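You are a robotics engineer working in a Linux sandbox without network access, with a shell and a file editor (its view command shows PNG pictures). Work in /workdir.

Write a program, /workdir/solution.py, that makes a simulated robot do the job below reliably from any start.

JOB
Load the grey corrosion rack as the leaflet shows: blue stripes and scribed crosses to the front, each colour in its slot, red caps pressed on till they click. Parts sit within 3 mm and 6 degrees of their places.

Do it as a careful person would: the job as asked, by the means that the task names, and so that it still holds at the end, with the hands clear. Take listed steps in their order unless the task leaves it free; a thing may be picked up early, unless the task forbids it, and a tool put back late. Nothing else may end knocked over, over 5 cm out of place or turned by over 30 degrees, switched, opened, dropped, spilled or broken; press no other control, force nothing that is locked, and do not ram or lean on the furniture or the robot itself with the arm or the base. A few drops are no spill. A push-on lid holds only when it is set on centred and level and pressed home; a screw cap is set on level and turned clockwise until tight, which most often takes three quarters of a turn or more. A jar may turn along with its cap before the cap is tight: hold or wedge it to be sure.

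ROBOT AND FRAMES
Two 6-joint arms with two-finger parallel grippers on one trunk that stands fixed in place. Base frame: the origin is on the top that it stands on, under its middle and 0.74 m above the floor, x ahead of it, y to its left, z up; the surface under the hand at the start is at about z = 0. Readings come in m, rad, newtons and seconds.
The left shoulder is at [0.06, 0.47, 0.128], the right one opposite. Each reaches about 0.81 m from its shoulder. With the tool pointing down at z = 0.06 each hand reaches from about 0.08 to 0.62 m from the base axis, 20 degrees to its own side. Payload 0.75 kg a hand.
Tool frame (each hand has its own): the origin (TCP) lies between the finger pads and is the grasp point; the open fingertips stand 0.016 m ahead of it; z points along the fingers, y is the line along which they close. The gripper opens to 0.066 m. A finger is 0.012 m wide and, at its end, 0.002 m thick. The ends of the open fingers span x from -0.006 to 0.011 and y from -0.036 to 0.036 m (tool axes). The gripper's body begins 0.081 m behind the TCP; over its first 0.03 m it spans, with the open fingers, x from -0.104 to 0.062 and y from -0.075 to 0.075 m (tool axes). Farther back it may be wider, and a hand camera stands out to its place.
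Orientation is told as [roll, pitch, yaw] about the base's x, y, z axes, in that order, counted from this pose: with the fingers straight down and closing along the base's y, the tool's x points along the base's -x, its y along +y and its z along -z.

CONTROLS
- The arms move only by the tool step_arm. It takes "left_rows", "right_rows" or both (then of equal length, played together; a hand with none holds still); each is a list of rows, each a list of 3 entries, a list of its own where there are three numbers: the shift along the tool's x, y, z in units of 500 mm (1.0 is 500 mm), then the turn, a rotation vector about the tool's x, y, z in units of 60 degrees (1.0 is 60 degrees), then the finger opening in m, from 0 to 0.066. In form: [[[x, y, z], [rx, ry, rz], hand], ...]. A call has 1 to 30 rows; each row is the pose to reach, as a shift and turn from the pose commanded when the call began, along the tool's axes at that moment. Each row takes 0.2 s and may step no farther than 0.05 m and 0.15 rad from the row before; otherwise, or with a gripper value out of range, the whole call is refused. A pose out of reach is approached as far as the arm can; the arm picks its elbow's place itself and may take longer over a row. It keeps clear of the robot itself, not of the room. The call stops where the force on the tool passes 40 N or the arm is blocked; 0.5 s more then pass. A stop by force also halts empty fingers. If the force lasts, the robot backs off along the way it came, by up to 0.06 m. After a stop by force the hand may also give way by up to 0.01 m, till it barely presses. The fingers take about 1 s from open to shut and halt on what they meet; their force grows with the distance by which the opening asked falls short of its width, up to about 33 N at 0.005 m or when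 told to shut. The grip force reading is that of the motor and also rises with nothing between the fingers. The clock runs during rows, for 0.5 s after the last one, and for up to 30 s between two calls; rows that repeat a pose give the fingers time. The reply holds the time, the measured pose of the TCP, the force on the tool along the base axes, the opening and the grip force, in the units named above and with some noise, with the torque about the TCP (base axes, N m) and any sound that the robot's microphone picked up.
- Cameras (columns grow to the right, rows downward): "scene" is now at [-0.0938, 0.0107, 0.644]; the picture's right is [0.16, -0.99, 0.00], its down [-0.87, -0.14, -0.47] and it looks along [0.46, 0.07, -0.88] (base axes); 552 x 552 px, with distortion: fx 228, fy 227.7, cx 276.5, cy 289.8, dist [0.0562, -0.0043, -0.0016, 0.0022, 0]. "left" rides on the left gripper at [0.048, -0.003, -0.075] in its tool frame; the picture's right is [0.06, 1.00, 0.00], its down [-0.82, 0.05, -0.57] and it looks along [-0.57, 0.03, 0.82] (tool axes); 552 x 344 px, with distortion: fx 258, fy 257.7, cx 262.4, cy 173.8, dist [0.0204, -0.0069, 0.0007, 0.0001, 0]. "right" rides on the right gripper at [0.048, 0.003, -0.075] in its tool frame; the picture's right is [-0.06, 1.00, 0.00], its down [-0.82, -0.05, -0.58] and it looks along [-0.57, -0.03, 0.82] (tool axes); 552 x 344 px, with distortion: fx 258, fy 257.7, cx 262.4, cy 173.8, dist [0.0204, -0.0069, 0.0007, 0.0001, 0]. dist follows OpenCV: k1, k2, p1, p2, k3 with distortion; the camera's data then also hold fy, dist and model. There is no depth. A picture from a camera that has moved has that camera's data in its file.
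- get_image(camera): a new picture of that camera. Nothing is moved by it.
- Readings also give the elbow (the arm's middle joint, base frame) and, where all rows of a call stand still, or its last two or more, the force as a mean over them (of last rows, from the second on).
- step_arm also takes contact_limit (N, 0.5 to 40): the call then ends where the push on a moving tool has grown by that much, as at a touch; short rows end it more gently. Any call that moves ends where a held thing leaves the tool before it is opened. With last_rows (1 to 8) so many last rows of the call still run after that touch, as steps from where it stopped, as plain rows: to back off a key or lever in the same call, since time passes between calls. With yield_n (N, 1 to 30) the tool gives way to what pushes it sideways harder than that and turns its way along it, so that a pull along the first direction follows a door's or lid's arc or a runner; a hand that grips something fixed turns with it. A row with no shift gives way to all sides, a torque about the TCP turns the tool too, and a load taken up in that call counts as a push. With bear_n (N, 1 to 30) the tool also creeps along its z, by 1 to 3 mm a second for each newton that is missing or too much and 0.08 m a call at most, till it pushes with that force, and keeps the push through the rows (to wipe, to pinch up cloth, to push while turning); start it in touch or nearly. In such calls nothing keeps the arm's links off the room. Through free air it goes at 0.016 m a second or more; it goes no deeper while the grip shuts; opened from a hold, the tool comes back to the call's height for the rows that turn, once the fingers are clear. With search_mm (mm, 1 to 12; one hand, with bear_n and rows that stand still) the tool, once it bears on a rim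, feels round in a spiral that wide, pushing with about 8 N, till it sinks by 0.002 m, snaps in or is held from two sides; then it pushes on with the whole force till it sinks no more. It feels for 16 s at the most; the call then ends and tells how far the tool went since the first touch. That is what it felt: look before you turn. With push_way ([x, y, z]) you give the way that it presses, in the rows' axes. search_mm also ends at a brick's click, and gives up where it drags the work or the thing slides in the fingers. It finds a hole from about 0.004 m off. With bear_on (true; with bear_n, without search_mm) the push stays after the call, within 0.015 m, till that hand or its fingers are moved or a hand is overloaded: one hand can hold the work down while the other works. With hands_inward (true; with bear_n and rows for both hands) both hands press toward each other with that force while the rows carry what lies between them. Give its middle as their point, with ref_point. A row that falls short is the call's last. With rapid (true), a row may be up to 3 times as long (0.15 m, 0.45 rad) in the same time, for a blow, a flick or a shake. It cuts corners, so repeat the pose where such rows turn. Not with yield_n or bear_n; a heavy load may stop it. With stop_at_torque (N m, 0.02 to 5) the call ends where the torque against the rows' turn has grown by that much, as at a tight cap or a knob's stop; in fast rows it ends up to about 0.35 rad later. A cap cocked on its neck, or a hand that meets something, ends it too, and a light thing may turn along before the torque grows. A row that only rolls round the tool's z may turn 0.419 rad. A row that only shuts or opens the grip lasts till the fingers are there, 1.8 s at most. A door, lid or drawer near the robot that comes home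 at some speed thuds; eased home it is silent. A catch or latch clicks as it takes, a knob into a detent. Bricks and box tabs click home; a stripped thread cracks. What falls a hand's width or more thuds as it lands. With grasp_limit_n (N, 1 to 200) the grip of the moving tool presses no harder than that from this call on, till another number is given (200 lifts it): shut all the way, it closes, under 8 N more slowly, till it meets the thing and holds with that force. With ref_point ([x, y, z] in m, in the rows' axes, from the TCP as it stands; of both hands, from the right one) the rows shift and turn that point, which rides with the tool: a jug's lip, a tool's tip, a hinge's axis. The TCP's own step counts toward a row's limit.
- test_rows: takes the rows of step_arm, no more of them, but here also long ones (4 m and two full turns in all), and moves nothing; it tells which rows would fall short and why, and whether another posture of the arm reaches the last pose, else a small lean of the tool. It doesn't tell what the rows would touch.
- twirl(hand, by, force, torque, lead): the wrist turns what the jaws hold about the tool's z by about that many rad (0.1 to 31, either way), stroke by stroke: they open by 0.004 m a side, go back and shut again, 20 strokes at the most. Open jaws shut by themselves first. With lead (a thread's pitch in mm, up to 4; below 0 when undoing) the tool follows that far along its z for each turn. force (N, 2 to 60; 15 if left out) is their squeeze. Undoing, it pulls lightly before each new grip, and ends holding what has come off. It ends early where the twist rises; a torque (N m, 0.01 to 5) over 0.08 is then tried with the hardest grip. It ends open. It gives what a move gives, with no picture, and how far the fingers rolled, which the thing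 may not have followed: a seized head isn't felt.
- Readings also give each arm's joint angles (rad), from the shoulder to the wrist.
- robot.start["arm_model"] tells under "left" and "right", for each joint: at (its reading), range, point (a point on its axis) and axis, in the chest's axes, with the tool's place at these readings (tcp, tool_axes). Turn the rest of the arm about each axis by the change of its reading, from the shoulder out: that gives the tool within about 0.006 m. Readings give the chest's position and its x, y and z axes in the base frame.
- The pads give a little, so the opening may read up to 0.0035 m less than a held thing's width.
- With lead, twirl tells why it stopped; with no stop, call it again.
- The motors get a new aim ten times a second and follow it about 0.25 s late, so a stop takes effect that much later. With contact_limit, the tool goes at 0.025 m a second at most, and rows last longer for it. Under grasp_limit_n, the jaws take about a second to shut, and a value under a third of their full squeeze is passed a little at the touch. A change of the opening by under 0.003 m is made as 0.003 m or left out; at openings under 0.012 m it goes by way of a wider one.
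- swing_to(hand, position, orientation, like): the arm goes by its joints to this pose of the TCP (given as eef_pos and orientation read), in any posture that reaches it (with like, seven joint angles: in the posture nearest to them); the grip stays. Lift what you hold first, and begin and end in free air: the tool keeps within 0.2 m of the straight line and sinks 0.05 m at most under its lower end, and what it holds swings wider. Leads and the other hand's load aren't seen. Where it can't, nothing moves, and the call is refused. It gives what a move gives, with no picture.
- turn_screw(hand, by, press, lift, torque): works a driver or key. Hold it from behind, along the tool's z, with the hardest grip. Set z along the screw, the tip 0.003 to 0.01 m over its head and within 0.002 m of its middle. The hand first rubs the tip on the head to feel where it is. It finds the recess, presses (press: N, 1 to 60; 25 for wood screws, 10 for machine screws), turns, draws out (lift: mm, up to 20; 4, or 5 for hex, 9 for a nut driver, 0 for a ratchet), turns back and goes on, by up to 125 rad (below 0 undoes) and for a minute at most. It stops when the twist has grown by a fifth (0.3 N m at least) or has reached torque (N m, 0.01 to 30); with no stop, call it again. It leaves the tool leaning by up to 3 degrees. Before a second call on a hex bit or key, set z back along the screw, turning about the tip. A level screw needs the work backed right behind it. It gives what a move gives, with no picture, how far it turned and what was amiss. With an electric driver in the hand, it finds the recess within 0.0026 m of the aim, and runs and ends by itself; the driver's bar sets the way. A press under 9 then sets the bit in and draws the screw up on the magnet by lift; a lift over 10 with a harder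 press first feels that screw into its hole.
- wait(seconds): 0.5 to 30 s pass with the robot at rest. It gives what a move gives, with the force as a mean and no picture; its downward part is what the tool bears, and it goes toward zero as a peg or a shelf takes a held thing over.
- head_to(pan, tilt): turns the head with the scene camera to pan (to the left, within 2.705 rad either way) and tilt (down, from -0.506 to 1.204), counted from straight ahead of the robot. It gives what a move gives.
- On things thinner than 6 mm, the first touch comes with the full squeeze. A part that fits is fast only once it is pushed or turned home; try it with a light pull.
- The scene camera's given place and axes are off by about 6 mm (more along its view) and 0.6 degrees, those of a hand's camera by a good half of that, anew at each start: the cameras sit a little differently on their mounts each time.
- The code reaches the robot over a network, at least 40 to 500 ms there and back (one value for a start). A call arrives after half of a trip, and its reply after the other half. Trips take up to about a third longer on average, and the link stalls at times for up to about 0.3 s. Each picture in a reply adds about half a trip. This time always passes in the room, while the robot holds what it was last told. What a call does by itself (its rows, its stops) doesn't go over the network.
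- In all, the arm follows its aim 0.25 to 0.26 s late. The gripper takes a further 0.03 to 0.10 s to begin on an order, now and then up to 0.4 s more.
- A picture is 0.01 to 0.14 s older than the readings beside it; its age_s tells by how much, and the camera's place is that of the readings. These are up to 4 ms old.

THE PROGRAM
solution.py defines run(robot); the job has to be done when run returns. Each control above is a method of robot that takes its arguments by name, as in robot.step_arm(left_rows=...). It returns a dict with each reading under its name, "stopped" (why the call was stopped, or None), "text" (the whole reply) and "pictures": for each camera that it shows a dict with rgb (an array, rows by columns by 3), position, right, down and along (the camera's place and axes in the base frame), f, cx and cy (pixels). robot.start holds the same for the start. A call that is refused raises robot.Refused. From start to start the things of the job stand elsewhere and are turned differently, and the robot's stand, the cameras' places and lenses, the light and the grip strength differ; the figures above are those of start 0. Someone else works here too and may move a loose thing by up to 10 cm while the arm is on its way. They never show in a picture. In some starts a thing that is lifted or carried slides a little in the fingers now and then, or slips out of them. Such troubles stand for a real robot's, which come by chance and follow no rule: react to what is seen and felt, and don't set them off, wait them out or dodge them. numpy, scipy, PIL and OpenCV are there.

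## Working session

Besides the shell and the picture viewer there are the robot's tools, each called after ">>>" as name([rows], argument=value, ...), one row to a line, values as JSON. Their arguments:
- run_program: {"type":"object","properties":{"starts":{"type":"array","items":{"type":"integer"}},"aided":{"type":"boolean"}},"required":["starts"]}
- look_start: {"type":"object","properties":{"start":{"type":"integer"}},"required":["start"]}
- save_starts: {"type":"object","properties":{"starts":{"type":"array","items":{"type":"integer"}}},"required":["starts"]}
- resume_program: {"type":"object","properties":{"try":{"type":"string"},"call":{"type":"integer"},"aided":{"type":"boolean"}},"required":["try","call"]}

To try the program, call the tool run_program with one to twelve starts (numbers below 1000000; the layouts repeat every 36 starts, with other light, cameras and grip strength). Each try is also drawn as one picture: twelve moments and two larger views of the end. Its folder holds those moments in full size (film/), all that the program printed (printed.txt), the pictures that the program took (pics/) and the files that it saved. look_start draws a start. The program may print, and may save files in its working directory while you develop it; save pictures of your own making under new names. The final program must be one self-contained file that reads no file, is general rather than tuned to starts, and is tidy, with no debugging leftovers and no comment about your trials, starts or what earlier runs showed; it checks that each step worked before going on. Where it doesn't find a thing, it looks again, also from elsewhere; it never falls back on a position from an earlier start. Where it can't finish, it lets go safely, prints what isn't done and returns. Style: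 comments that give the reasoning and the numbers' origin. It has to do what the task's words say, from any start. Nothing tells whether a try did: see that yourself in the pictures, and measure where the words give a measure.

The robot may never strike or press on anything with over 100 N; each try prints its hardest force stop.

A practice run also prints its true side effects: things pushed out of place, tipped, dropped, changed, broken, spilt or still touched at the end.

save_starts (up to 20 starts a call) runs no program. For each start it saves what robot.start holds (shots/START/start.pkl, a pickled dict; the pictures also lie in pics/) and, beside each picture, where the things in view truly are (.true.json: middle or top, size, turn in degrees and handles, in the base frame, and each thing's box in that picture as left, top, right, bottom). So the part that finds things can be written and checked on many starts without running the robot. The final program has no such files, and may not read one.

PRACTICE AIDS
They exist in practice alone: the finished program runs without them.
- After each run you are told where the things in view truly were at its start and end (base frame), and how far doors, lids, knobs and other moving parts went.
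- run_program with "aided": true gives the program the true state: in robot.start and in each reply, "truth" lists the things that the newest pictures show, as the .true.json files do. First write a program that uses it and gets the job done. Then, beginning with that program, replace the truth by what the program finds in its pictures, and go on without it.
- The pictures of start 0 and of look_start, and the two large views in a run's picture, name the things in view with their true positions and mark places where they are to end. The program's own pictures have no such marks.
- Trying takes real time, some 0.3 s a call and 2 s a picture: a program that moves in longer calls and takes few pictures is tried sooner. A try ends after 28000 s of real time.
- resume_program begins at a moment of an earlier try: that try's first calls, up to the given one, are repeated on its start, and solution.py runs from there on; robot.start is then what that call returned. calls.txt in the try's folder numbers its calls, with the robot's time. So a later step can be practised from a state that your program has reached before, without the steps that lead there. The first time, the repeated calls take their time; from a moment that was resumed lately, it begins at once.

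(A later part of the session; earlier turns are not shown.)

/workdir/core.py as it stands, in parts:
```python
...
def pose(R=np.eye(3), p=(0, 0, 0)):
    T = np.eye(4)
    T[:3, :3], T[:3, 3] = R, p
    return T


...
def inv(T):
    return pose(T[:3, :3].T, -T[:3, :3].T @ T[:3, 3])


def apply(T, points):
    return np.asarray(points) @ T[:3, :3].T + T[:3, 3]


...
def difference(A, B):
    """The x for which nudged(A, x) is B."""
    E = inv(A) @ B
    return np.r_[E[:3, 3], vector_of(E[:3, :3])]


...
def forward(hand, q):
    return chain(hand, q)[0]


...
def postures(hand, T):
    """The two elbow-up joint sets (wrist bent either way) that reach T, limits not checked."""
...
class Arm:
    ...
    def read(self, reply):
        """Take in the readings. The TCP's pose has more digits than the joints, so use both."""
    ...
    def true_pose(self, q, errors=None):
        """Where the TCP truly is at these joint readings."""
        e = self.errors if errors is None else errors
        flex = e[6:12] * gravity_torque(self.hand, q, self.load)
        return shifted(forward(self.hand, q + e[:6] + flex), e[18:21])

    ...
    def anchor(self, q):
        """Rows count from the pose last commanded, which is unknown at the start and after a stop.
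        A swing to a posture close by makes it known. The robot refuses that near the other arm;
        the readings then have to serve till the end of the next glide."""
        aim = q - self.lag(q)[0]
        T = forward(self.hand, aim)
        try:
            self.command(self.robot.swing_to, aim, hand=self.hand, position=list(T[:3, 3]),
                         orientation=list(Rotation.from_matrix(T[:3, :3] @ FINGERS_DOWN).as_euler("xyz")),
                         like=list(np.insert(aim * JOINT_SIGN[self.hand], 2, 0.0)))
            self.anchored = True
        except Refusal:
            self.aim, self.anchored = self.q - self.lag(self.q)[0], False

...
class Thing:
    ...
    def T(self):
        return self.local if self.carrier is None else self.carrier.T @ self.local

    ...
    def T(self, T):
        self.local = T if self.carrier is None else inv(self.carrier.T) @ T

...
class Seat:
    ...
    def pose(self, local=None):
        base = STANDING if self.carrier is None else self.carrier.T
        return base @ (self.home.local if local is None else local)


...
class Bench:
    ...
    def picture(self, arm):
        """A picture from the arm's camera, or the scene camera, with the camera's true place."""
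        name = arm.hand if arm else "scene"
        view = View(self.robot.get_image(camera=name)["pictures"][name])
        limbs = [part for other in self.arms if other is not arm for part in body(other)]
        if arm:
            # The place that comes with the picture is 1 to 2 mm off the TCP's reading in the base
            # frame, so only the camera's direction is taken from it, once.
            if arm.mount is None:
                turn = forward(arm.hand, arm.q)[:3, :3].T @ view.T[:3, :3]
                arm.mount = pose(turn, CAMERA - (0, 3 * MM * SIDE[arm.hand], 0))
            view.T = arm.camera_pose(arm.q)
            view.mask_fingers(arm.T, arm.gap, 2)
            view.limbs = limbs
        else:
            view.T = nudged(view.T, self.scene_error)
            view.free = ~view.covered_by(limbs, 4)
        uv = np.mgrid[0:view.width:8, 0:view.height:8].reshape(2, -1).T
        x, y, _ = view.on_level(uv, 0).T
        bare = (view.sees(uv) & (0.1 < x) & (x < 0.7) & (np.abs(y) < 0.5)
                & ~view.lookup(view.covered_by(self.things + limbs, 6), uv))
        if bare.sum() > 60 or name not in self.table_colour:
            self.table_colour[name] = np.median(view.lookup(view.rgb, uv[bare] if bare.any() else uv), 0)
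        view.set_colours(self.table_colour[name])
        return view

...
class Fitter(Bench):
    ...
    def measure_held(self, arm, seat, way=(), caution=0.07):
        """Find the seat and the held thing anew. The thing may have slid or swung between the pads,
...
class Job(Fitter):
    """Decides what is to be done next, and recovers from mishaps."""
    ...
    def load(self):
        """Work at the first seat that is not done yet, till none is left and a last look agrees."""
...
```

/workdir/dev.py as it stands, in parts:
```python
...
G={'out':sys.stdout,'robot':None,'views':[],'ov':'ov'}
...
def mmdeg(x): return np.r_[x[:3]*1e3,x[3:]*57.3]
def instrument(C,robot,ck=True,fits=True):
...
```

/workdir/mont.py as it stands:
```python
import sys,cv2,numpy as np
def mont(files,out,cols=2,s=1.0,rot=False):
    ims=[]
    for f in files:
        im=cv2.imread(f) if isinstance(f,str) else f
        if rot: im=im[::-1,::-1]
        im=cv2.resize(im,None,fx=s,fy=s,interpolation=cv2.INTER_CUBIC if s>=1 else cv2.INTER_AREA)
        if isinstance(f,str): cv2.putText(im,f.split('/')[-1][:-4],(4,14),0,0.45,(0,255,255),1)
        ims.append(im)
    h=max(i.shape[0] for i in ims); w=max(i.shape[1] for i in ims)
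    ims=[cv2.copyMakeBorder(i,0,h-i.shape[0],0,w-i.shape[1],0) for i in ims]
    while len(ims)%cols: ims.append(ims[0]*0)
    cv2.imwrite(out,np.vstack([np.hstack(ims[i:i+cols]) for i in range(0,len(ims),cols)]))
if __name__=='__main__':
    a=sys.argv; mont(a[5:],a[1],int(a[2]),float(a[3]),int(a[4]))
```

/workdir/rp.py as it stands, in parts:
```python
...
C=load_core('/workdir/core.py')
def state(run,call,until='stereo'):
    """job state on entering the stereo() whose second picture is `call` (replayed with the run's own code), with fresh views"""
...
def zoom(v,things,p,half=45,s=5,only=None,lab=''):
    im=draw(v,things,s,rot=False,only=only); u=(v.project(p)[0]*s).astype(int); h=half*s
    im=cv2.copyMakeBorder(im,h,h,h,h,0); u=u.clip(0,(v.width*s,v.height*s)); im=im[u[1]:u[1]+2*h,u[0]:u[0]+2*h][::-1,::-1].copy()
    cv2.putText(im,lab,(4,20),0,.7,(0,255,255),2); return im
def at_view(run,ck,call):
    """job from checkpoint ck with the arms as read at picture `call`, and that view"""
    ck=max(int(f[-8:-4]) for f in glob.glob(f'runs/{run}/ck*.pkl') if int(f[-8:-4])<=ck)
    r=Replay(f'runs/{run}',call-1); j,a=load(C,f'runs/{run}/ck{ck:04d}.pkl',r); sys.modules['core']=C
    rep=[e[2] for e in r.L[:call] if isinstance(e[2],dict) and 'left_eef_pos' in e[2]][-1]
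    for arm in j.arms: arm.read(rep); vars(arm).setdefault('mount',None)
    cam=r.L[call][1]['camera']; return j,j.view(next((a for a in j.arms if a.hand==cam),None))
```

```bash
cd /workdir && ls runs/052_start1015/*.pkl; sed -n '/^def forward/,/^class Arm/p' core.py | head -120; sed -n '/^class Arm/,/def line/p' core.py; sed -n '/^def fit(/,/^def search/p' core.py
```

```text
runs/052_start1015/ck0073.pkl
runs/052_start1015/ck0103.pkl
runs/052_start1015/ck0130.pkl
runs/052_start1015/ck0134.pkl
runs/052_start1015/ck0161.pkl
runs/052_start1015/ck0175.pkl
runs/052_start1015/ck0201.pkl
runs/052_start1015/log.pkl
def forward(hand, q):
    return chain(hand, q)[0]


def jacobian(hand, q):
    tcp, points, axes = chain(hand, q)
    return np.vstack([np.cross(axes, tcp[:3, 3] - points).T, axes.T])


def postures(hand, T):
    """The two elbow-up joint sets (wrist bent either way) that reach T, limits not checked."""
    wrist = T[:3, 3] - T[:3, 2] * WRIST_TO_TCP - shoulder(hand)
    out, upper = np.hypot(wrist[0], wrist[1]), np.linalg.norm(UPPER_ARM)
    cosine = (wrist @ wrist - upper ** 2 - FOREARM ** 2) / (2 * upper * FOREARM)
    if abs(cosine) > 1:
        return []
    bend, crank = np.arccos(cosine), np.arctan2(UPPER_ARM[0], UPPER_ARM[2])
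    q1 = np.arctan2(wrist[1], wrist[0])
    q2 = (np.arctan2(out, wrist[2]) - crank
          - np.arctan2(FOREARM * np.sin(bend), upper + FOREARM * cosine))
    M = (rot_z(q1) @ rot_y(q2 + bend + crank)).T @ T[:3, :3]
    return [np.array([q1, q2, bend + crank, np.arctan2(s * M[1, 2], s * M[0, 2]),
                      s * np.arccos(np.clip(M[2, 2], -1, 1)),
                      np.arctan2(s * M[2, 1], -s * M[2, 0])]) for s in (1, -1)]


def tool_pose(p, yaw=0.0, tilt=0.0, spin=0.0):
    """Fingers down, then tilted to point towards the direction yaw, then spun about themselves."""
    return pose(rot_z(yaw) @ rot_y(-tilt) @ FINGERS_DOWN @ rot_z(spin), p)


def gravity_torque(hand, q, load=0.0):
    """Torque on each joint from a load (kg) and the links (masses published for this arm type)."""
    tcp, points, axes = chain(hand, q)
    base, elbow, wrist = points[0], points[2], points[3]
    links = [(0.79, base + 0.68 * (elbow - base)), (0.32, elbow + 0.35 * (wrist - elbow)),
             (0.41, elbow + 0.84 * (wrist - elbow)), (0.115, wrist + 0.047 * tcp[:3, 2]),
             (0.85, wrist + 0.125 * tcp[:3, 2] - 0.017 * tcp[:3, 0]), (load, tcp[:3, 3])]
    torque = np.zeros(6)
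    for n, (mass, centre) in enumerate(links, 2):
        lever = centre - points[:n]
        torque[:n] += 9.81 * mass * (lever[:, 0] * axes[:n, 1] - lever[:, 1] * axes[:n, 0])
    return torque


# ----------------------------------------------------------------------------------------------
# Moving one arm precisely in spite of its soft joints
# ----------------------------------------------------------------------------------------------

# Each joint behaves like a spring with dry friction: it rests below its aim in proportion to the
# gravity torque, and trails it by a fixed band in the direction in which it last turned. The
# figures (rad per N m, rad) come from comparing aims with joint readings.
SAG = np.array([0, 2.25, 1.7, 0, 4, 0]) * 1e-3
BAND = np.array([2, 4, 6.5, 3, 3.5, 3]) * 1e-3
BAND_PER_TORQUE = np.array([0, 1.1, 0, 0, 0, 0]) * 1e-3
STIFFNESS = np.array([43, 265, 227, 10.45, 37.1, 10.4])       # N m per rad
WIDE_OPEN = 0.066
CAUGHT = 2              # a held thing that stops the arm so often is caught, and must not be dragged on


class Arm:
class Arm:
    """One arm, moved by joint aims; q and T are its joint readings and its TCP's true pose."""

    def __init__(self, robot, hand):
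        self.robot, self.hand = robot, hand
        # Calibration: joint offsets, joint flex per N m, camera mount error, shift of the base.
        self.errors = np.zeros(21)
        self.held, self.grasp, self.load, self.clicked = None, None, 0.0, False
        self.watching = False               # whether its camera is trained on the other hand's work
        self.stops = 0                      # how often it was stopped since it last took something
        self.trim = np.zeros((2, 6))        # what this arm's sag and bands differ by from the above
        self.mount = None                   # the camera's nominal pose in the tool frame
        self.tied = np.eye(4)               # error of the tool's pose when the held thing was measured
        self.read(robot.start)
        self.aim, self.opening, self.anchored = self.q.copy(), WIDE_OPEN, False

    def read(self, reply):
        """Take in the readings. The TCP's pose has more digits than the joints, so use both."""
        get = lambda name: np.array(reply[f"{self.hand}_{name}"], float)
        q = get("joint angles")[[0, 1, 3, 4, 5, 6]] * JOINT_SIGN[self.hand]
        R = Rotation.from_euler("xyz", get("orientation")).as_matrix() @ FINGERS_DOWN
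        T = forward(self.hand, q)
        weight = 1 / np.repeat([1e-4, 4e-4], 3)
        miss = np.r_[get("eef_pos") - T[:3, 3], vector_of(R @ T[:3, :3].T)] * weight
        J = jacobian(self.hand, q) * weight[:, None]
        self.q = q + np.linalg.solve(J.T @ J + np.eye(6) / 5e-4 ** 2, J.T @ miss)
        self.T, self.gap, self.reply = self.true_pose(self.q), float(get("opening")), reply
        self.clicked |= any(word in str(reply.get("heard")) for word in ("snap", "click"))

    def true_pose(self, q, errors=None):
        """Where the TCP truly is at these joint readings."""
        e = self.errors if errors is None else errors
        flex = e[6:12] * gravity_torque(self.hand, q, self.load)
        return shifted(forward(self.hand, q + e[:6] + flex), e[18:21])

    def camera_pose(self, q, errors=None):
        e = self.errors if errors is None else errors
        return nudged(self.true_pose(q, e) @ self.mount, e[12:18])

    def solutions(self, T, margin=0.08):
        """Joint readings at which the TCP truly is at T."""
        e = self.errors
        found = [q - e[:6] for q in postures(self.hand, shifted(T, -e[18:21]))]
        return [q - e[6:12] * gravity_torque(self.hand, q, self.load) for q in found
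                if np.all(q > JOINT_LOW + margin) and np.all(q < JOINT_HIGH - margin)]

    def solve(self, T, near):
        found = [q for q in self.solutions(T, 0.02) if np.abs(q - near).max() < 1.0]
        if not found:
            raise Trouble(f"the {self.hand} arm cannot reach that far")
        return min(found, key=lambda q: np.abs(q - near).sum())

    def lag(self, q):
        """Where the joints rest relative to their aim, and the friction band round that."""
        torque = gravity_torque(self.hand, q)
        extra = (gravity_torque(self.hand, q, self.load) - torque) / STIFFNESS
        return self.trim + [SAG * torque + extra, BAND + BAND_PER_TORQUE * np.abs(torque)]

    def command(self, control, aim, **arguments):
        try:
            reply = control(**arguments)
        except self.robot.Refused as refusal:
            raise Refusal(f"a move of the {self.hand} arm was refused: {refusal}") from None
        self.read(reply)
        why = reply["stopped"] or "out of reach" in reply["text"] and "a row was out of its reach"
        self.aim = aim
        if why:
            self.aim, self.anchored, self.stops = self.q - self.lag(self.q)[0], False, self.stops + 1
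            raise Trouble(f"the {self.hand} arm was stopped: {why}")

    def send(self, aims, opening=None, **options):
        """Take the motors through the given aims. A row may go 0.05 m and 0.15 rad."""
        def rows_between(a, b):
            if not exceeds(difference(forward(self.hand, a), forward(self.hand, b)), 48, 8.3):
                return [b]
            return rows_between(a, (a + b) / 2) + rows_between((a + b) / 2, b)

        aims = [q for pair in zip([self.aim] + aims, aims) for q in rows_between(*pair)]
        self.opening = self.opening if opening is None else opening
        for k in range(0, len(aims), 30):
            start, part = forward(self.hand, self.aim), aims[k:k + 30]
            steps = [difference(start, forward(self.hand, q)) for q in part]
            rows = [[list(x[:3] / 0.5), list(x[3:] / (60 * DEG)), float(self.opening)] for x in steps]
            self.command(self.robot.step_arm, part[-1], **{self.hand + "_rows": rows}, **options)

    def follow(self, path, rest=True, learn=False):
        """Lead each joint along the path by its friction band. To rest, the aims then go back to
        the middle of the bands, where the joints do not creep on. What a move through free air
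        misses by can serve to trim sag and bands."""
        before, lead, aims = self.q, np.zeros(6), []
        for q in path:
            sag, band = self.lag(q)
            lead, before = np.clip(lead + (q - before) / 0.0015, -1, 1), q
            aims.append(q - sag + band * lead)
        self.send(aims + [aims[-1], aims[-1], path[-1] - sag] * rest)
        if learn:
            miss = np.clip(self.q - path[-1], -0.006, 0.006)
            self.trim = np.clip(self.trim + 0.2 * miss * [np.abs(lead), -lead], [-1.5 * BAND, -0.5 * BAND], 1.5 * BAND)

    def line(self, T, step=0.012, point=(0, 0, 0), **options):
def fit(views, group, others, frame, spread, reaches=(4, 3, 2, 1.5, 1.5), expected=None):
    """Move the group's first thing till the edges lie on those in the pictures (Gauss-Newton,
    with outliers weighted down). It is expected at `expected`, give or take `spread` in the axes
    of `frame`. Returns the share of the edge points that were found, and the information matrix."""
    thing = group[0]
    expected = thing.T if expected is None else expected
    x = difference(frame, thing.T @ inv(expected) @ frame)
    prior = np.diag(1 / np.array(spread) ** 2)
    share, information = 0.0, prior * 0
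    for reach in reaches:
        rows, misses, weights = [], [], []
        for view in views:
            for member in group:
                points, uv, normals = view.edges_of(member, others)
                if len(points):
                    miss, weight = view.match(uv, normals, reach)
                    moves = [nudged(frame, step) @ inv(frame) for step in np.eye(6) * 1e-5]
                    rows.append(np.array([((view.project(apply(move, points)) - uv) * normals).sum(1)
                                          for move in moves]).T / 1e-5)
                    misses.append(miss)
                    weights.append(weight)
        if not rows:
            return 0.0, prior * 0
        J, miss, weight = np.vstack(rows), np.concatenate(misses), np.concatenate(weights)
        step = np.zeros(6)
        for k in range(5):
            scale = max(reach / (2 + k), 0.5)
            # Neighbouring points share their errors, so each counts for less than one.
            w = 0.3 * weight / (1 + ((miss - J @ step) / scale) ** 2) ** 2 / scale ** 2
            information = J.T @ (J * w[:, None])
            step = np.linalg.solve(information + prior, J.T @ (w * miss) - prior @ x)
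        x += step
        thing.T = nudged(frame, x) @ inv(frame) @ expected
        share = ((weight > 0.25) & (np.abs(miss - J @ step) < 1)).sum() / (len(miss) + 5)
    return share, information


# ----------------------------------------------------------------------------------------------
# Finding things in one picture
# ----------------------------------------------------------------------------------------------

TABLE_LOW, TABLE_HIGH = np.array([0.0, -0.72]), np.array([0.8, 0.72])    # the part that is searched
ON_LEVEL = (0.02, 0.02, 0.3 * MM, 0.002, 0.002, 0.3)       # free to slide and turn, but resting
FLIPS = ((1, 1, 1), (1, -1, -1), (-1, -1, 1), (-1, 1, -1))    # half turns about a thing's own axes
VOTE_WEIGHT = 1.5       # of a part's colour against its outline, when it may lie anyhow


def on_table(points):
    return ((points[..., :2] > TABLE_LOW) & (points[..., :2] < TABLE_HIGH)).all(-1)


def support(things, point):
    """The flat thing under this point (None for the table), and the height of its top."""
    for thing in things:
        top = {RACK: RACK_TOP, TRAY: TRAY_TOP}.get(thing.kind)
        if top and np.all(np.abs(apply(inv(thing.T), point)[:2]) < thing.shape.boxes[0][1, :2]):
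            return thing, top * MM
    return None, 0.0


def group_of(thing, things):
    """The thing, with those that sit in it so snugly that their edges show its place too."""
    snug = {STAND: PANEL, RACK: BAR}.get(thing.kind)
    return [thing] + [t for t in things if t.carrier is thing and t.seat and t.kind is snug]


def blobs(view, mask, kind):
    """Middles of the patches in the mask that could be a thing of this kind, largest first."""
    joined = cv2.morphologyEx((mask & view.free).astype(np.uint8), cv2.MORPH_CLOSE, np.ones((3, 3)))
    _, _, stats, centres = cv2.connectedComponentsWithStats(joined)
    height = apply(kind.rests[0], kind.shape.middle)[2]
    sides = np.sort(np.ptp(kind.shape.corners, axis=0))
    found = []
    for area, uv in zip(stats[1:, cv2.CC_STAT_AREA], centres[1:]):
        point = view.on_level(uv, height)[0]
        scale = view.focal[0] / ((point - view.eye) @ view.T[:3, 2])
        if on_table(point) and 0.08 < area / (sides[1] * sides[2] * scale ** 2) < 5:
            found.append((area, tuple(uv)))
    return [np.array(uv) for _, uv in sorted(found, reverse=True)]


def coverage(view, thing, others):
    """How much of the thing's outline in the picture is filled with its colour."""
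    if thing.colour is None:
        return 0.5
    points = np.vstack([apply(thing.T, hull.mean(0) + share * (hull - hull.mean(0)))
                        for hull in thing.shape.hulls for share in (0.2, 0.45, 0.7)])
    shown = view.sees(view.project(points))
    for other in others + view.limbs:
        if other is not thing and other is not thing.carrier:
            back = inv(other.T)
            shown &= ~other.shape.hides(apply(back, points), apply(back, view.eye))
    return view.lookup(view.colours[thing.colour], view.project(points))[shown].sum() / (shown.sum() + 1)


def showing(view, thing, others):
    """1 if enough of the thing's edges are in plain view to judge by, else less."""
    edges = len(thing.shape.edges(apply(inv(thing.T), view.eye))[0])
    return min(1, len(view.edges_of(thing, others)[0]) / (0.3 * edges))


def plausibility(view, thing, others, sunk=False):
    """Less than 1 if little of the thing shows, or if it would be stuck in another. The models
    have no holes, so a part that may have sunk into one is allowed a fifth of itself in there."""
    # Raising it a little shows up a flat part that would lie under another.
    skins = [apply(thing.T, thing.kind.skin) + UP * rise for rise in (0, 5 * MM)]
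    stuck = any((other.shape.distance(apply(inv(other.T), skin)) < -4 * MM - other.doubt / 2).mean() > 0.2 * sunk
                for other, skin in product(others, skins) if other.carrier is not thing)
    return showing(view, thing, others) * (0.4 if stuck else 1)


def footings(view, kind, others, uv):
    """Each resting pose with each top that a thing at this pixel may have under it. Near the edge
    of the tray or the rack that may be the table as well."""
    around = 8 * MM * np.array([(0, 0, 0), (1, 0, 0), (-1, 0, 0), (0, 1, 0), (0, -1, 0)])
    for rest in kind.rests:
        points = view.on_level(uv, apply(rest, kind.shape.middle)[2] + 0.01) + around
< truncated lines 287-1884 >
# The leaflet's steps 7 and 8, from the left as the robot sees it.
ROWS = {"rear": ("yellow", "green", "black", "red"), "front": ("black", "red", "yellow", "green")}
ATTEMPTS = 20           # moves and recoveries for one seat before it is given up


class Job(Fitter):
    """Decides what is to be done next, and recovers from mishaps."""

    def __init__(self, robot):
        super().__init__(robot)
        self.seats, self.attempts = {}, Counter()

    def carries(self, thing):
        return any(other.carrier is thing for other in self.things)

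    def done(self, seat):
        thing = self.occupant(seat)
        return (bool(thing) and thing.colour == seat.colour and not thing.askew
                and (thing.clicked or thing.kind is not CAP))

    def steps(self):
        """The leaflet's steps with their seats, as far as these are there yet. A step begins at the
        seat farthest from the parts, so that the nearer ones can serve as relays."""
        def kept(carrier, name, make):
            return self.seats.setdefault((carrier, name), make)

        def far_first(seats, supply):
            return sorted(seats, key=lambda seat: -np.linalg.norm(seat.pose()[:2, 3] - supply.middle[:2]))

        def on(seats, make):
            return [kept(thing, "top", make(thing)) for thing in map(self.occupant, seats) if thing]

        rack = self.rack
        rods = far_first(kept(rack, "rods", [socket(ROD, rack, xy, RACK_TOP, 48.7) for xy in ROD_SEATS]), self.tray)
        tubes = far_first(kept(rack, "tubes", [socket(TUBE, rack, xy, RACK_TOP, 50.8) for xy in TUBE_SEATS]), self.tray)
        bars = kept(rack, "bars", [socket(BAR, rack, (x, 0), RACK_TOP, 51.8) for x in (REAR_BAR_X, FRONT_BAR_X)])
        steps = {"rods": rods, "caps": on(rods, cap_seat), "tubes": tubes,
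                 "funnels": on(tubes, funnel_seat), "bars": bars}
        for (row, colours), bar in zip(ROWS.items(), map(self.occupant, bars)):
            slots = kept(bar, row, [slot(bar, *place) for place in zip(SLOT_Y, colours)]) if bar else []
            steps[f"panels of the {row} row"] = far_first(slots, self.stand)
        return steps

    def all_seats(self):
        return [seat for step in self.steps().values() for seat in step]

    # ---- deciding ----------------------------------------------------------------------------

    def spots(self, thing):
        """Free places on the rack and the table where the thing can rest, the nearest first."""
        kind, room = thing.kind, Room([t for t in self.obstacles() if t is not thing], -1.0)
        # A rod stands too unsteadily, and a panel is hard to take up again once it lies flat.
        rests = [] if kind is PANEL and thing.seat else kind.rests[kind is ROD:]
        found, clear = [], 0.014
        if overturned(thing):
            # Stood on an edge, a bar falls onto its base or top if it leans by under 54 degrees,
            # and else onto a side. The hand clears the table at up to 57 degrees.
            rolls = (123, -123) if thing.T[2, 2] < -0.7 else [-40 * np.sign(thing.T[2, 0])]
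            rests, clear = [rolled(roll) for roll in rolls], 0.03
        for x, y in product(np.arange(0.16, 0.55, 0.04), np.arange(-0.4, 0.41, 0.04)):
            carrier, level = support(self.things, np.array([x, y, 0]))
            for rest, yaw in product(rests, range(0, 360, 45)):
                if yaw == 0 or not kind.turned or rest[2, 2] < 0.9:
                    T = at(x, y, level, yaw * DEG) @ at(*-apply(rest, kind.shape.middle)[:2]) @ rest
                    if room.gap(apply(T, kind.skin) + UP * 0.02 * bool(carrier), clear + MM) > clear and (
                            not carrier or support(self.things, T[:3, 3] + (T[:3, 3] - (x, y, 0)))[0] is carrier):
                        to_rack, to_thing = (np.hypot(*(t.middle[:2] - (x, y))) for t in (self.rack, thing))
                        seat = Seat(kind, carrier, inv(carrier.T) @ T if carrier else T, 0)
                        found.append((to_rack + 0.3 * to_thing + 0.1 * (rest[2, 2] < 0.9), seat))
        # Mixing the order a little gives a wide choice of places and turns among the first ones.
        costs = [cost for cost, _ in found] + np.random.default_rng(len(thing.failures)).uniform(0, 0.25, len(found))
        return [found[k][1] for k in np.argsort(costs)[:200]]

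    def relays(self, thing, later=(), loose=True):
        """Places where the thing can wait for another grasp or the other hand."""
        yield from (seat for seat in (*later, *self.sources) if seat.kind is thing.kind and not self.occupant(seat))
        yield from self.spots(thing) if loose else []

    def choose(self, seat, earlier, later):
        """The next move towards filling the seat."""
        free = [t for t in self.all(seat.kind) if t.seat not in earlier and not self.carries(t)]
        if seat.kind in (CAP, FUNNEL):
            # Pulled off again, a cap or a funnel takes its rod or tube along.
            free, later = [t for t in free if t.seat not in later], []
        free = [t for t in free if t.colour in (seat.colour, "panel")]
        free = [t for t in free if t.seat is seat] or [t for t in free if not t.astray] or free
        for thing in [self.rack] + [self.stand] * (seat.kind in (BAR, PANEL)) + free:
            if thing.doubt > 2 * MM and not isinstance(thing.carrier, Arm) and not self.inspect(thing):
                self.lose(thing)
                raise Trouble(f"the {thing} is not where it was")
        free = [t for t in free if t.colour == seat.colour]
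        held = [arm.held for arm in self.arms if arm.held]
        options = [Moves(self.arms, thing, self.obstacles()) for thing in held or free if thing in free]
        best, limit = None, HARDEST
        for moves in options:
            undoing = DETOUR * (moves.thing.seat in later and self.done(moves.thing.seat))
            plan = moves.plan(seat, limit - undoing)
            if plan:
                best, limit = plan, plan.cost + undoing
        limit = limit if best else 2 * HARDEST
        for moves in options if limit > EASY else ():
            patience = 30       # how many more places are tried once one has been found to work
            for relay in self.relays(moves.thing, later, limit > AWKWARD) if moves.can_take() else ():
                first = moves.plan(relay, limit - DETOUR)
                second = first and moves.plan(seat, limit - DETOUR - first.cost, relay)
                if second:
                    best, limit = first, first.cost + second.cost + DETOUR
                patience -= bool(best)
                if limit < EASY + DETOUR and best.seat is not seat or not patience:
                    break
        if held:
            return best or self.plan_aside(held[0], later)
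        return best or self.plan_clearing(free)

    def plan_aside(self, thing, later=(), away_from=None):
        """A move that gets the thing out of the hand, or out of the way of another; or None."""
        moves, relays = Moves(self.arms, thing, self.obstacles()), list(self.relays(thing, later))
        if away_from:
            relays = [relay for relay in relays if relay.carrier is not self.rack
                      and np.linalg.norm(relay.pose()[:2, 3] - away_from.middle[:2]) > 0.11]
        plans = (moves.plan(relay, limit) for limit in (EASY, AWKWARD, HARDEST) for relay in relays)
        return next(filter(None, plans), None) if moves.can_take() else None

    def plan_clearing(self, things):
        """A move that takes away a part which keeps the hands from one of these things; or None."""
        loose = [t for t in self.things if t.kind in GRIPS and (not t.seat or t.seat in self.sources)]
        for thing in things:
            for other in sorted(loose, key=lambda t: np.linalg.norm(t.middle - thing.middle)):
                if other is not thing and np.linalg.norm(other.middle - thing.middle) < other.shape.radius + 0.12:
                    rest = [t for t in self.obstacles() if t is not other]
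                    plan = Moves(self.arms, thing, rest).can_take() and self.plan_aside(other, away_from=thing)
                    if plan:
                        return plan
        return None

    # ---- doing -------------------------------------------------------------------------------

    def advance(self, seat, earlier, later):
        thing = self.occupant(seat)
        if thing and thing.kind is CAP and not thing.askew:
            return self.press(thing)
        if thing and thing.colour != seat.colour and not any(arm.held for arm in self.arms):
            plan = self.plan_aside(thing)
        else:
            plan = self.choose(seat, earlier, later)
        if not plan:
            full = [arm for arm in self.arms if arm.held]
            return self.set_down(full[0]) if full else self.loosen(seat)
        leaning = thing is plan.thing and plan.seat is seat and thing.kind is FUNNEL and thing.T[2, 2] > 0.9
        try:
            self.straighten(plan) if leaning else self.carry_out(plan)
        except Trouble:
            plan.thing.failures.append((plan.arm, plan.grasp.local, plan.seat))
            raise

    def loosen(self, seat):
        """No hand can bring any part to this seat, so right a loose one or push it to a better place."""
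        loose = [t for t in self.all(seat.kind) if t.colour == seat.colour and not t.seat and not t.astray]
        for thing in loose:
            plan = overturned(thing) and self.plan_aside(thing)
            if plan:
                return self.carry_out(plan)
            # Short shoves come first, and those in a direction that has not been tried yet.
            repeats = lambda step: sum(angle(step, earlier) < 0.3 for earlier in thing.shoved)
            options = [(cost + 30 * np.linalg.norm(step) + 2 * repeats(step), arm, q, step)
                       for cost, arm, q, step in shoves(self.arms, thing, self.obstacles())]
            if options:
                return self.shove(thing, *min(options, key=lambda option: option[0])[1:])
        # It may have been made out wrongly.
        for thing in self.all(seat.kind):
            if thing.colour == seat.colour and (thing in loose or thing.askew):
                self.drop(thing)
        raise Trouble(f"no hand can bring a {seat.kind.name} to its seat")

    def recover(self):
        """After a mishap: take stock of the hands, and find whatever has gone astray."""
        stopped = self.anchor_arms()
        for arm in self.arms:
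            if arm.held:
                arm.fingers(arm.grasp.opening if arm.stops >= CAUGHT else 0.0)
                if arm.stops >= CAUGHT or arm.gap < arm.grasp.grip.width * MM / 4:
                    self.drop(arm.held)
                    arm.held, arm.load = None, 0.0
        if self.lost or stopped:
            self.relocate()

    def review(self):
        """Look over the rack from both sides, in case something was knocked after it went in."""
        corners = apply(self.rack.T, np.array(list(product((-0.08, 0.08), (-0.12, 0.12), [0.09]))))
        self.park()
        for arm in self.arms:
            self.face(arm, corners, (0.3, 0.36), 45, [yaw_of(self.rack.T) - 0.5 * SIDE[arm.hand]])
        views = self.views(self.arms)
        self.tie(views, self.rack)
        # A part that carries others is hidden by them, but is in its place if they are.
        for thing in map(self.occupant, filter(self.done, self.all_seats())):
            if not self.carries(thing):
                self.verify(thing, views)

    def load(self):
        """Work at the first seat that is not done yet, till none is left and a last look agrees."""
        mishap = False
        while True:
            seats = self.all_seats()
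            pending = [seat for seat in seats if not self.done(seat) and self.attempts[seat] < ATTEMPTS]
            seat = pending[0] if pending else None
            self.attempts[seat] += 1
            if self.attempts[seat] > ATTEMPTS:
                raise Trouble("the last look over the rack did not succeed")
            try:
                if mishap or self.lost:
                    self.recover()
                    mishap = False
                elif seat:
                    k = seats.index(seat)
                    self.advance(seat, seats[:k], [s for s in seats[k + 1:] if s.kind is seat.kind])
                else:
                    return self.review()
            except Trouble as trouble:
                print(f"Trying again, as {trouble}.")
                mishap = True

    def begin(self):
        """Survey the bench; if that fails, once more with the head held otherwise."""
        for tilt in (1.0, 1.1, 0.9):
            try:
                return self.survey(tilt)
            except Trouble as trouble:
                print(f"Looking again, as {trouble}.")
        raise Trouble("the bench could not be surveyed")

    def set_down(self, arm):
        """Lower the held thing onto the nearest free spot of the table: just as it hangs, or else
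        with the fingers straight down."""
        thing, room, here = arm.held, self.room(arm), arm.T[:3, 3]
        steps = sorted(product(np.arange(-0.3, 0.31, 0.05), repeat=2), key=np.linalg.norm)
        for tool, (x, y) in product((arm.T, tool_pose(here, heading(here - shoulder(arm.hand)))), steps):
            lowest = min(apply(tool @ thing.local, thing.shape.corners)[:, 2].min(), here[2] - 0.02)
            T = shifted(tool, (x, y, 1 * MM - lowest))
            for q in arm.solutions(shifted(T, UP * (SLIDE[thing.kind] + 5 * MM))):
                if on_table(T[:3, 3]) and room.free(arm, q) and route(arm, q, room):
                    self.travel(arm, q)
                    arm.line(T, 5 * MM)
                    return self.let_go(arm, Seat(thing.kind, None, thing.T, 0), Place(thing.T, 0.0))
        raise Trouble(f"there is no free spot for the {thing}")

    def leave(self):
        """Put down whatever is still held, and take the hands away."""
        for arm in self.arms:
            for attempt in range(3):
                try:
                    self.anchor_arms()
                    if arm.held:
                        plan = attempt == 0 and self.plan_aside(arm.held)
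                        self.carry_out(plan) if plan else self.set_down(arm)
                    self.park(arm)
                    break
                except Trouble as trouble:
                    print(f"While leaving, {trouble}.")

    def report(self):
        if not self.things or not self.sources:
            return print("Not done: the whole job.")
        undone = [name for name, seats in self.steps().items() if len(seats) < 2 or not all(map(self.done, seats))]
        print("Not done: " + ", ".join(undone) + "." if undone else "The rack is loaded.")


def run(robot):
    job = Job(robot)
    try:
        job.begin()
        job.load()
    except Trouble as trouble:
        print(f"Giving up, as {trouble}.")
    job.leave()
    job.report()
```

```bash
cd /workdir && cat > t51.py <<'E'
"""feed pictures of 051_start1015 through measure_held, with the state of 052"""
from rp import *
import json,sys
from scipy.optimize import least_squares
j,a,r=state('052_start1015',189); arm,seat=a
L=r.L
# bias of the picture's place against the readings
bias={}
last=None
for n,(name,k,rep) in enumerate(L):
    if isinstance(rep,dict) and 'left_eef_pos' in rep: last=rep
    if name=='get_image' and k['camera']!='scene' and 186<n<200:
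        A=next(x for x in j.arms if x.hand==k['camera']); q0=A.q; A.read(last)
        p=rep['pictures'][k['camera']]; bias[A.hand]=np.array(p['position'])-(C.forward(A.hand,A.q)@A.mount)[:3,3]
print({k:v*1e3 for k,v in bias.items()})
def pic(n,cam):
    f=f'runs/051_start1015/pics/{n:03d}_{cam}'; p=json.load(open(f+'.json')); p['rgb']=cv2.imread(f+'.png')[...,::-1].copy(); return p
class R:
    def get_image(s,camera): return {'pictures':{camera:s.p[camera]}}
F=R(); j.robot=F
def views(arms): return [j.picture(x) for x in arms]
j.views=views
def put(n):
    F.p={'right':pic(n,'right'),'left':pic(n+1,'left')}
    for A in j.arms:
        p=F.p[A.hand]; T=C.pose(np.array([p['right'],p['down'],p['along']]).T,np.array(p['position'])-bias[A.hand])
        U,_,V=np.linalg.svd(T[:3,:3]); T[:3,:3]=U@V
        qs=C.postures(A.hand,T@C.inv(A.mount)); A.q=min(qs,key=lambda q:np.abs(q-A.q).sum()); A.T=A.true_pose(A.q)
r.n=0; instrument(C,r,ck=False)
ims=[]
st=C.Job.stereo
keep={}
def stereo(s,*a):
    out=st(s,*a); keep['v']=out[0]; keep['c']=out[1]; return out
C.Job.stereo=stereo
for n in map(int,sys.argv[1:]):
    put(n); r.n=n; G['quiet']=0
    j.measure_held(arm,seat); rod=seat.carrier; cap=arm.held
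    tip=C.apply(rod.T,(0,0,0.094))
    print(n,'tip',tip*1e3,'cap foot',cap.T[:3,3]*1e3,'rod axis',rod.T[:3,2]*57.3,'cap axis',cap.T[:3,2]*57.3,'corr',mmdeg(C.difference(arm.T,keep['c']@arm.T)))
    ims.append(np.vstack([zoom(keep['v'][0],j.things,tip,65,3,lab=str(n)),zoom(keep['v'][1],j.things,tip,39,5)]))
cv2.imwrite('v/a.png',np.hstack(ims[:4]))
E
python t51.py 223 233 240 255 2>&1 | grep -v "fit cap" | cut -c1-200
```

```text
{'right': array([0.5, 1.3, 1.1]), 'left': array([-0.9,  1.9, -0.1])}
 223  332       fit rack 2v 0.79 [ 0.2 -0.2  0.1  0.   0.  -0. ]
 223  332       fit rack 1v 0.80 [-0.2  0.  -0.5 -0.   0.  -0. ]
 223  332       fit rack 1v 0.79 [-0.2  0.1 -0.1 -0.   0.1 -0.1]
 223  332       fit rod 2v 0.68 [-0.1 -0.  -0.   0.  -0.1 -0. ]
 223  332    measure_held -> False cpu 0.5
223 tip [ 430.1 -143.5  116.4] cap foot [ 430.2 -143.4  135.1] rod axis [-0.1 -1.1 57.3] cap axis [-0.3  1.1 57.3] corr [-0.2  0.1  0.4 -0.   0.   0. ]
 233  332       fit rack 2v 0.76 [-0.1  0.2  0.1  0.   0.  -0. ]
 233  332       fit rack 1v 0.78 [-0.3 -0.  -0.3 -0.1 -0.  -0.1]
 233  332       fit rack 1v 0.81 [-0.3  0.   0.  -0.   0.1 -0.1]
 233  332       fit rod 2v 0.73 [-0.1 -0.  -0.   0.1 -0.   0. ]
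 233  332    measure_held -> False cpu 0.5
233 tip [ 429.9 -143.5  116.4] cap foot [ 431.4 -139.1  126.4] rod axis [-0.1 -1.2 57.3] cap axis [-0.6 -0.1 57.3] corr [-0.2  0.3  0.3 -0.   0.1  0. ]
 240  332       fit rack 2v 0.77 [-0.  -0.3  0.   0.   0.  -0. ]
 240  332       fit rack 1v 0.77 [-0.3  0.  -0.4 -0.1 -0.  -0.1]
 240  332       fit rack 1v 0.81 [-0.3  0.   0.  -0.   0.1 -0.1]
 240  332       fit rod 2v 0.68 [-0.1  0.  -0.  -0.2  0.  -0. ]
 240  332    measure_held -> False cpu 0.5
240 tip [ 429.8 -143.5  116.4] cap foot [ 430.5 -138.8  127.2] rod axis [-0.1 -1.  57.3] cap axis [-0.5 -0.4 57.3] corr [-0.2  0.3  0.4 -0.   0.   0. ]
 255  332       fit rack 2v 0.77 [-0.1  0.1  0.1 -0.   0.  -0. ]
 255  332       fit rack 1v 0.80 [-0.2 -0.  -0.4 -0.  -0.  -0. ]
 255  332       fit rack 1v 0.80 [-0.2  0.  -0.1 -0.   0.1 -0.1]
 255  332       fit rod 2v 0.69 [-0.  -0.   0.   0.   0.1 -0. ]
 255  332    measure_held -> False cpu 0.5
255 tip [ 429.7 -143.4  116.5] cap foot [ 431.2 -140.7  127.5] rod axis [-0.1 -1.  57.3] cap axis [-1.1  1.8 57.3] corr [-0.2  0.3  0.3 -0.   0.   0. ]
```

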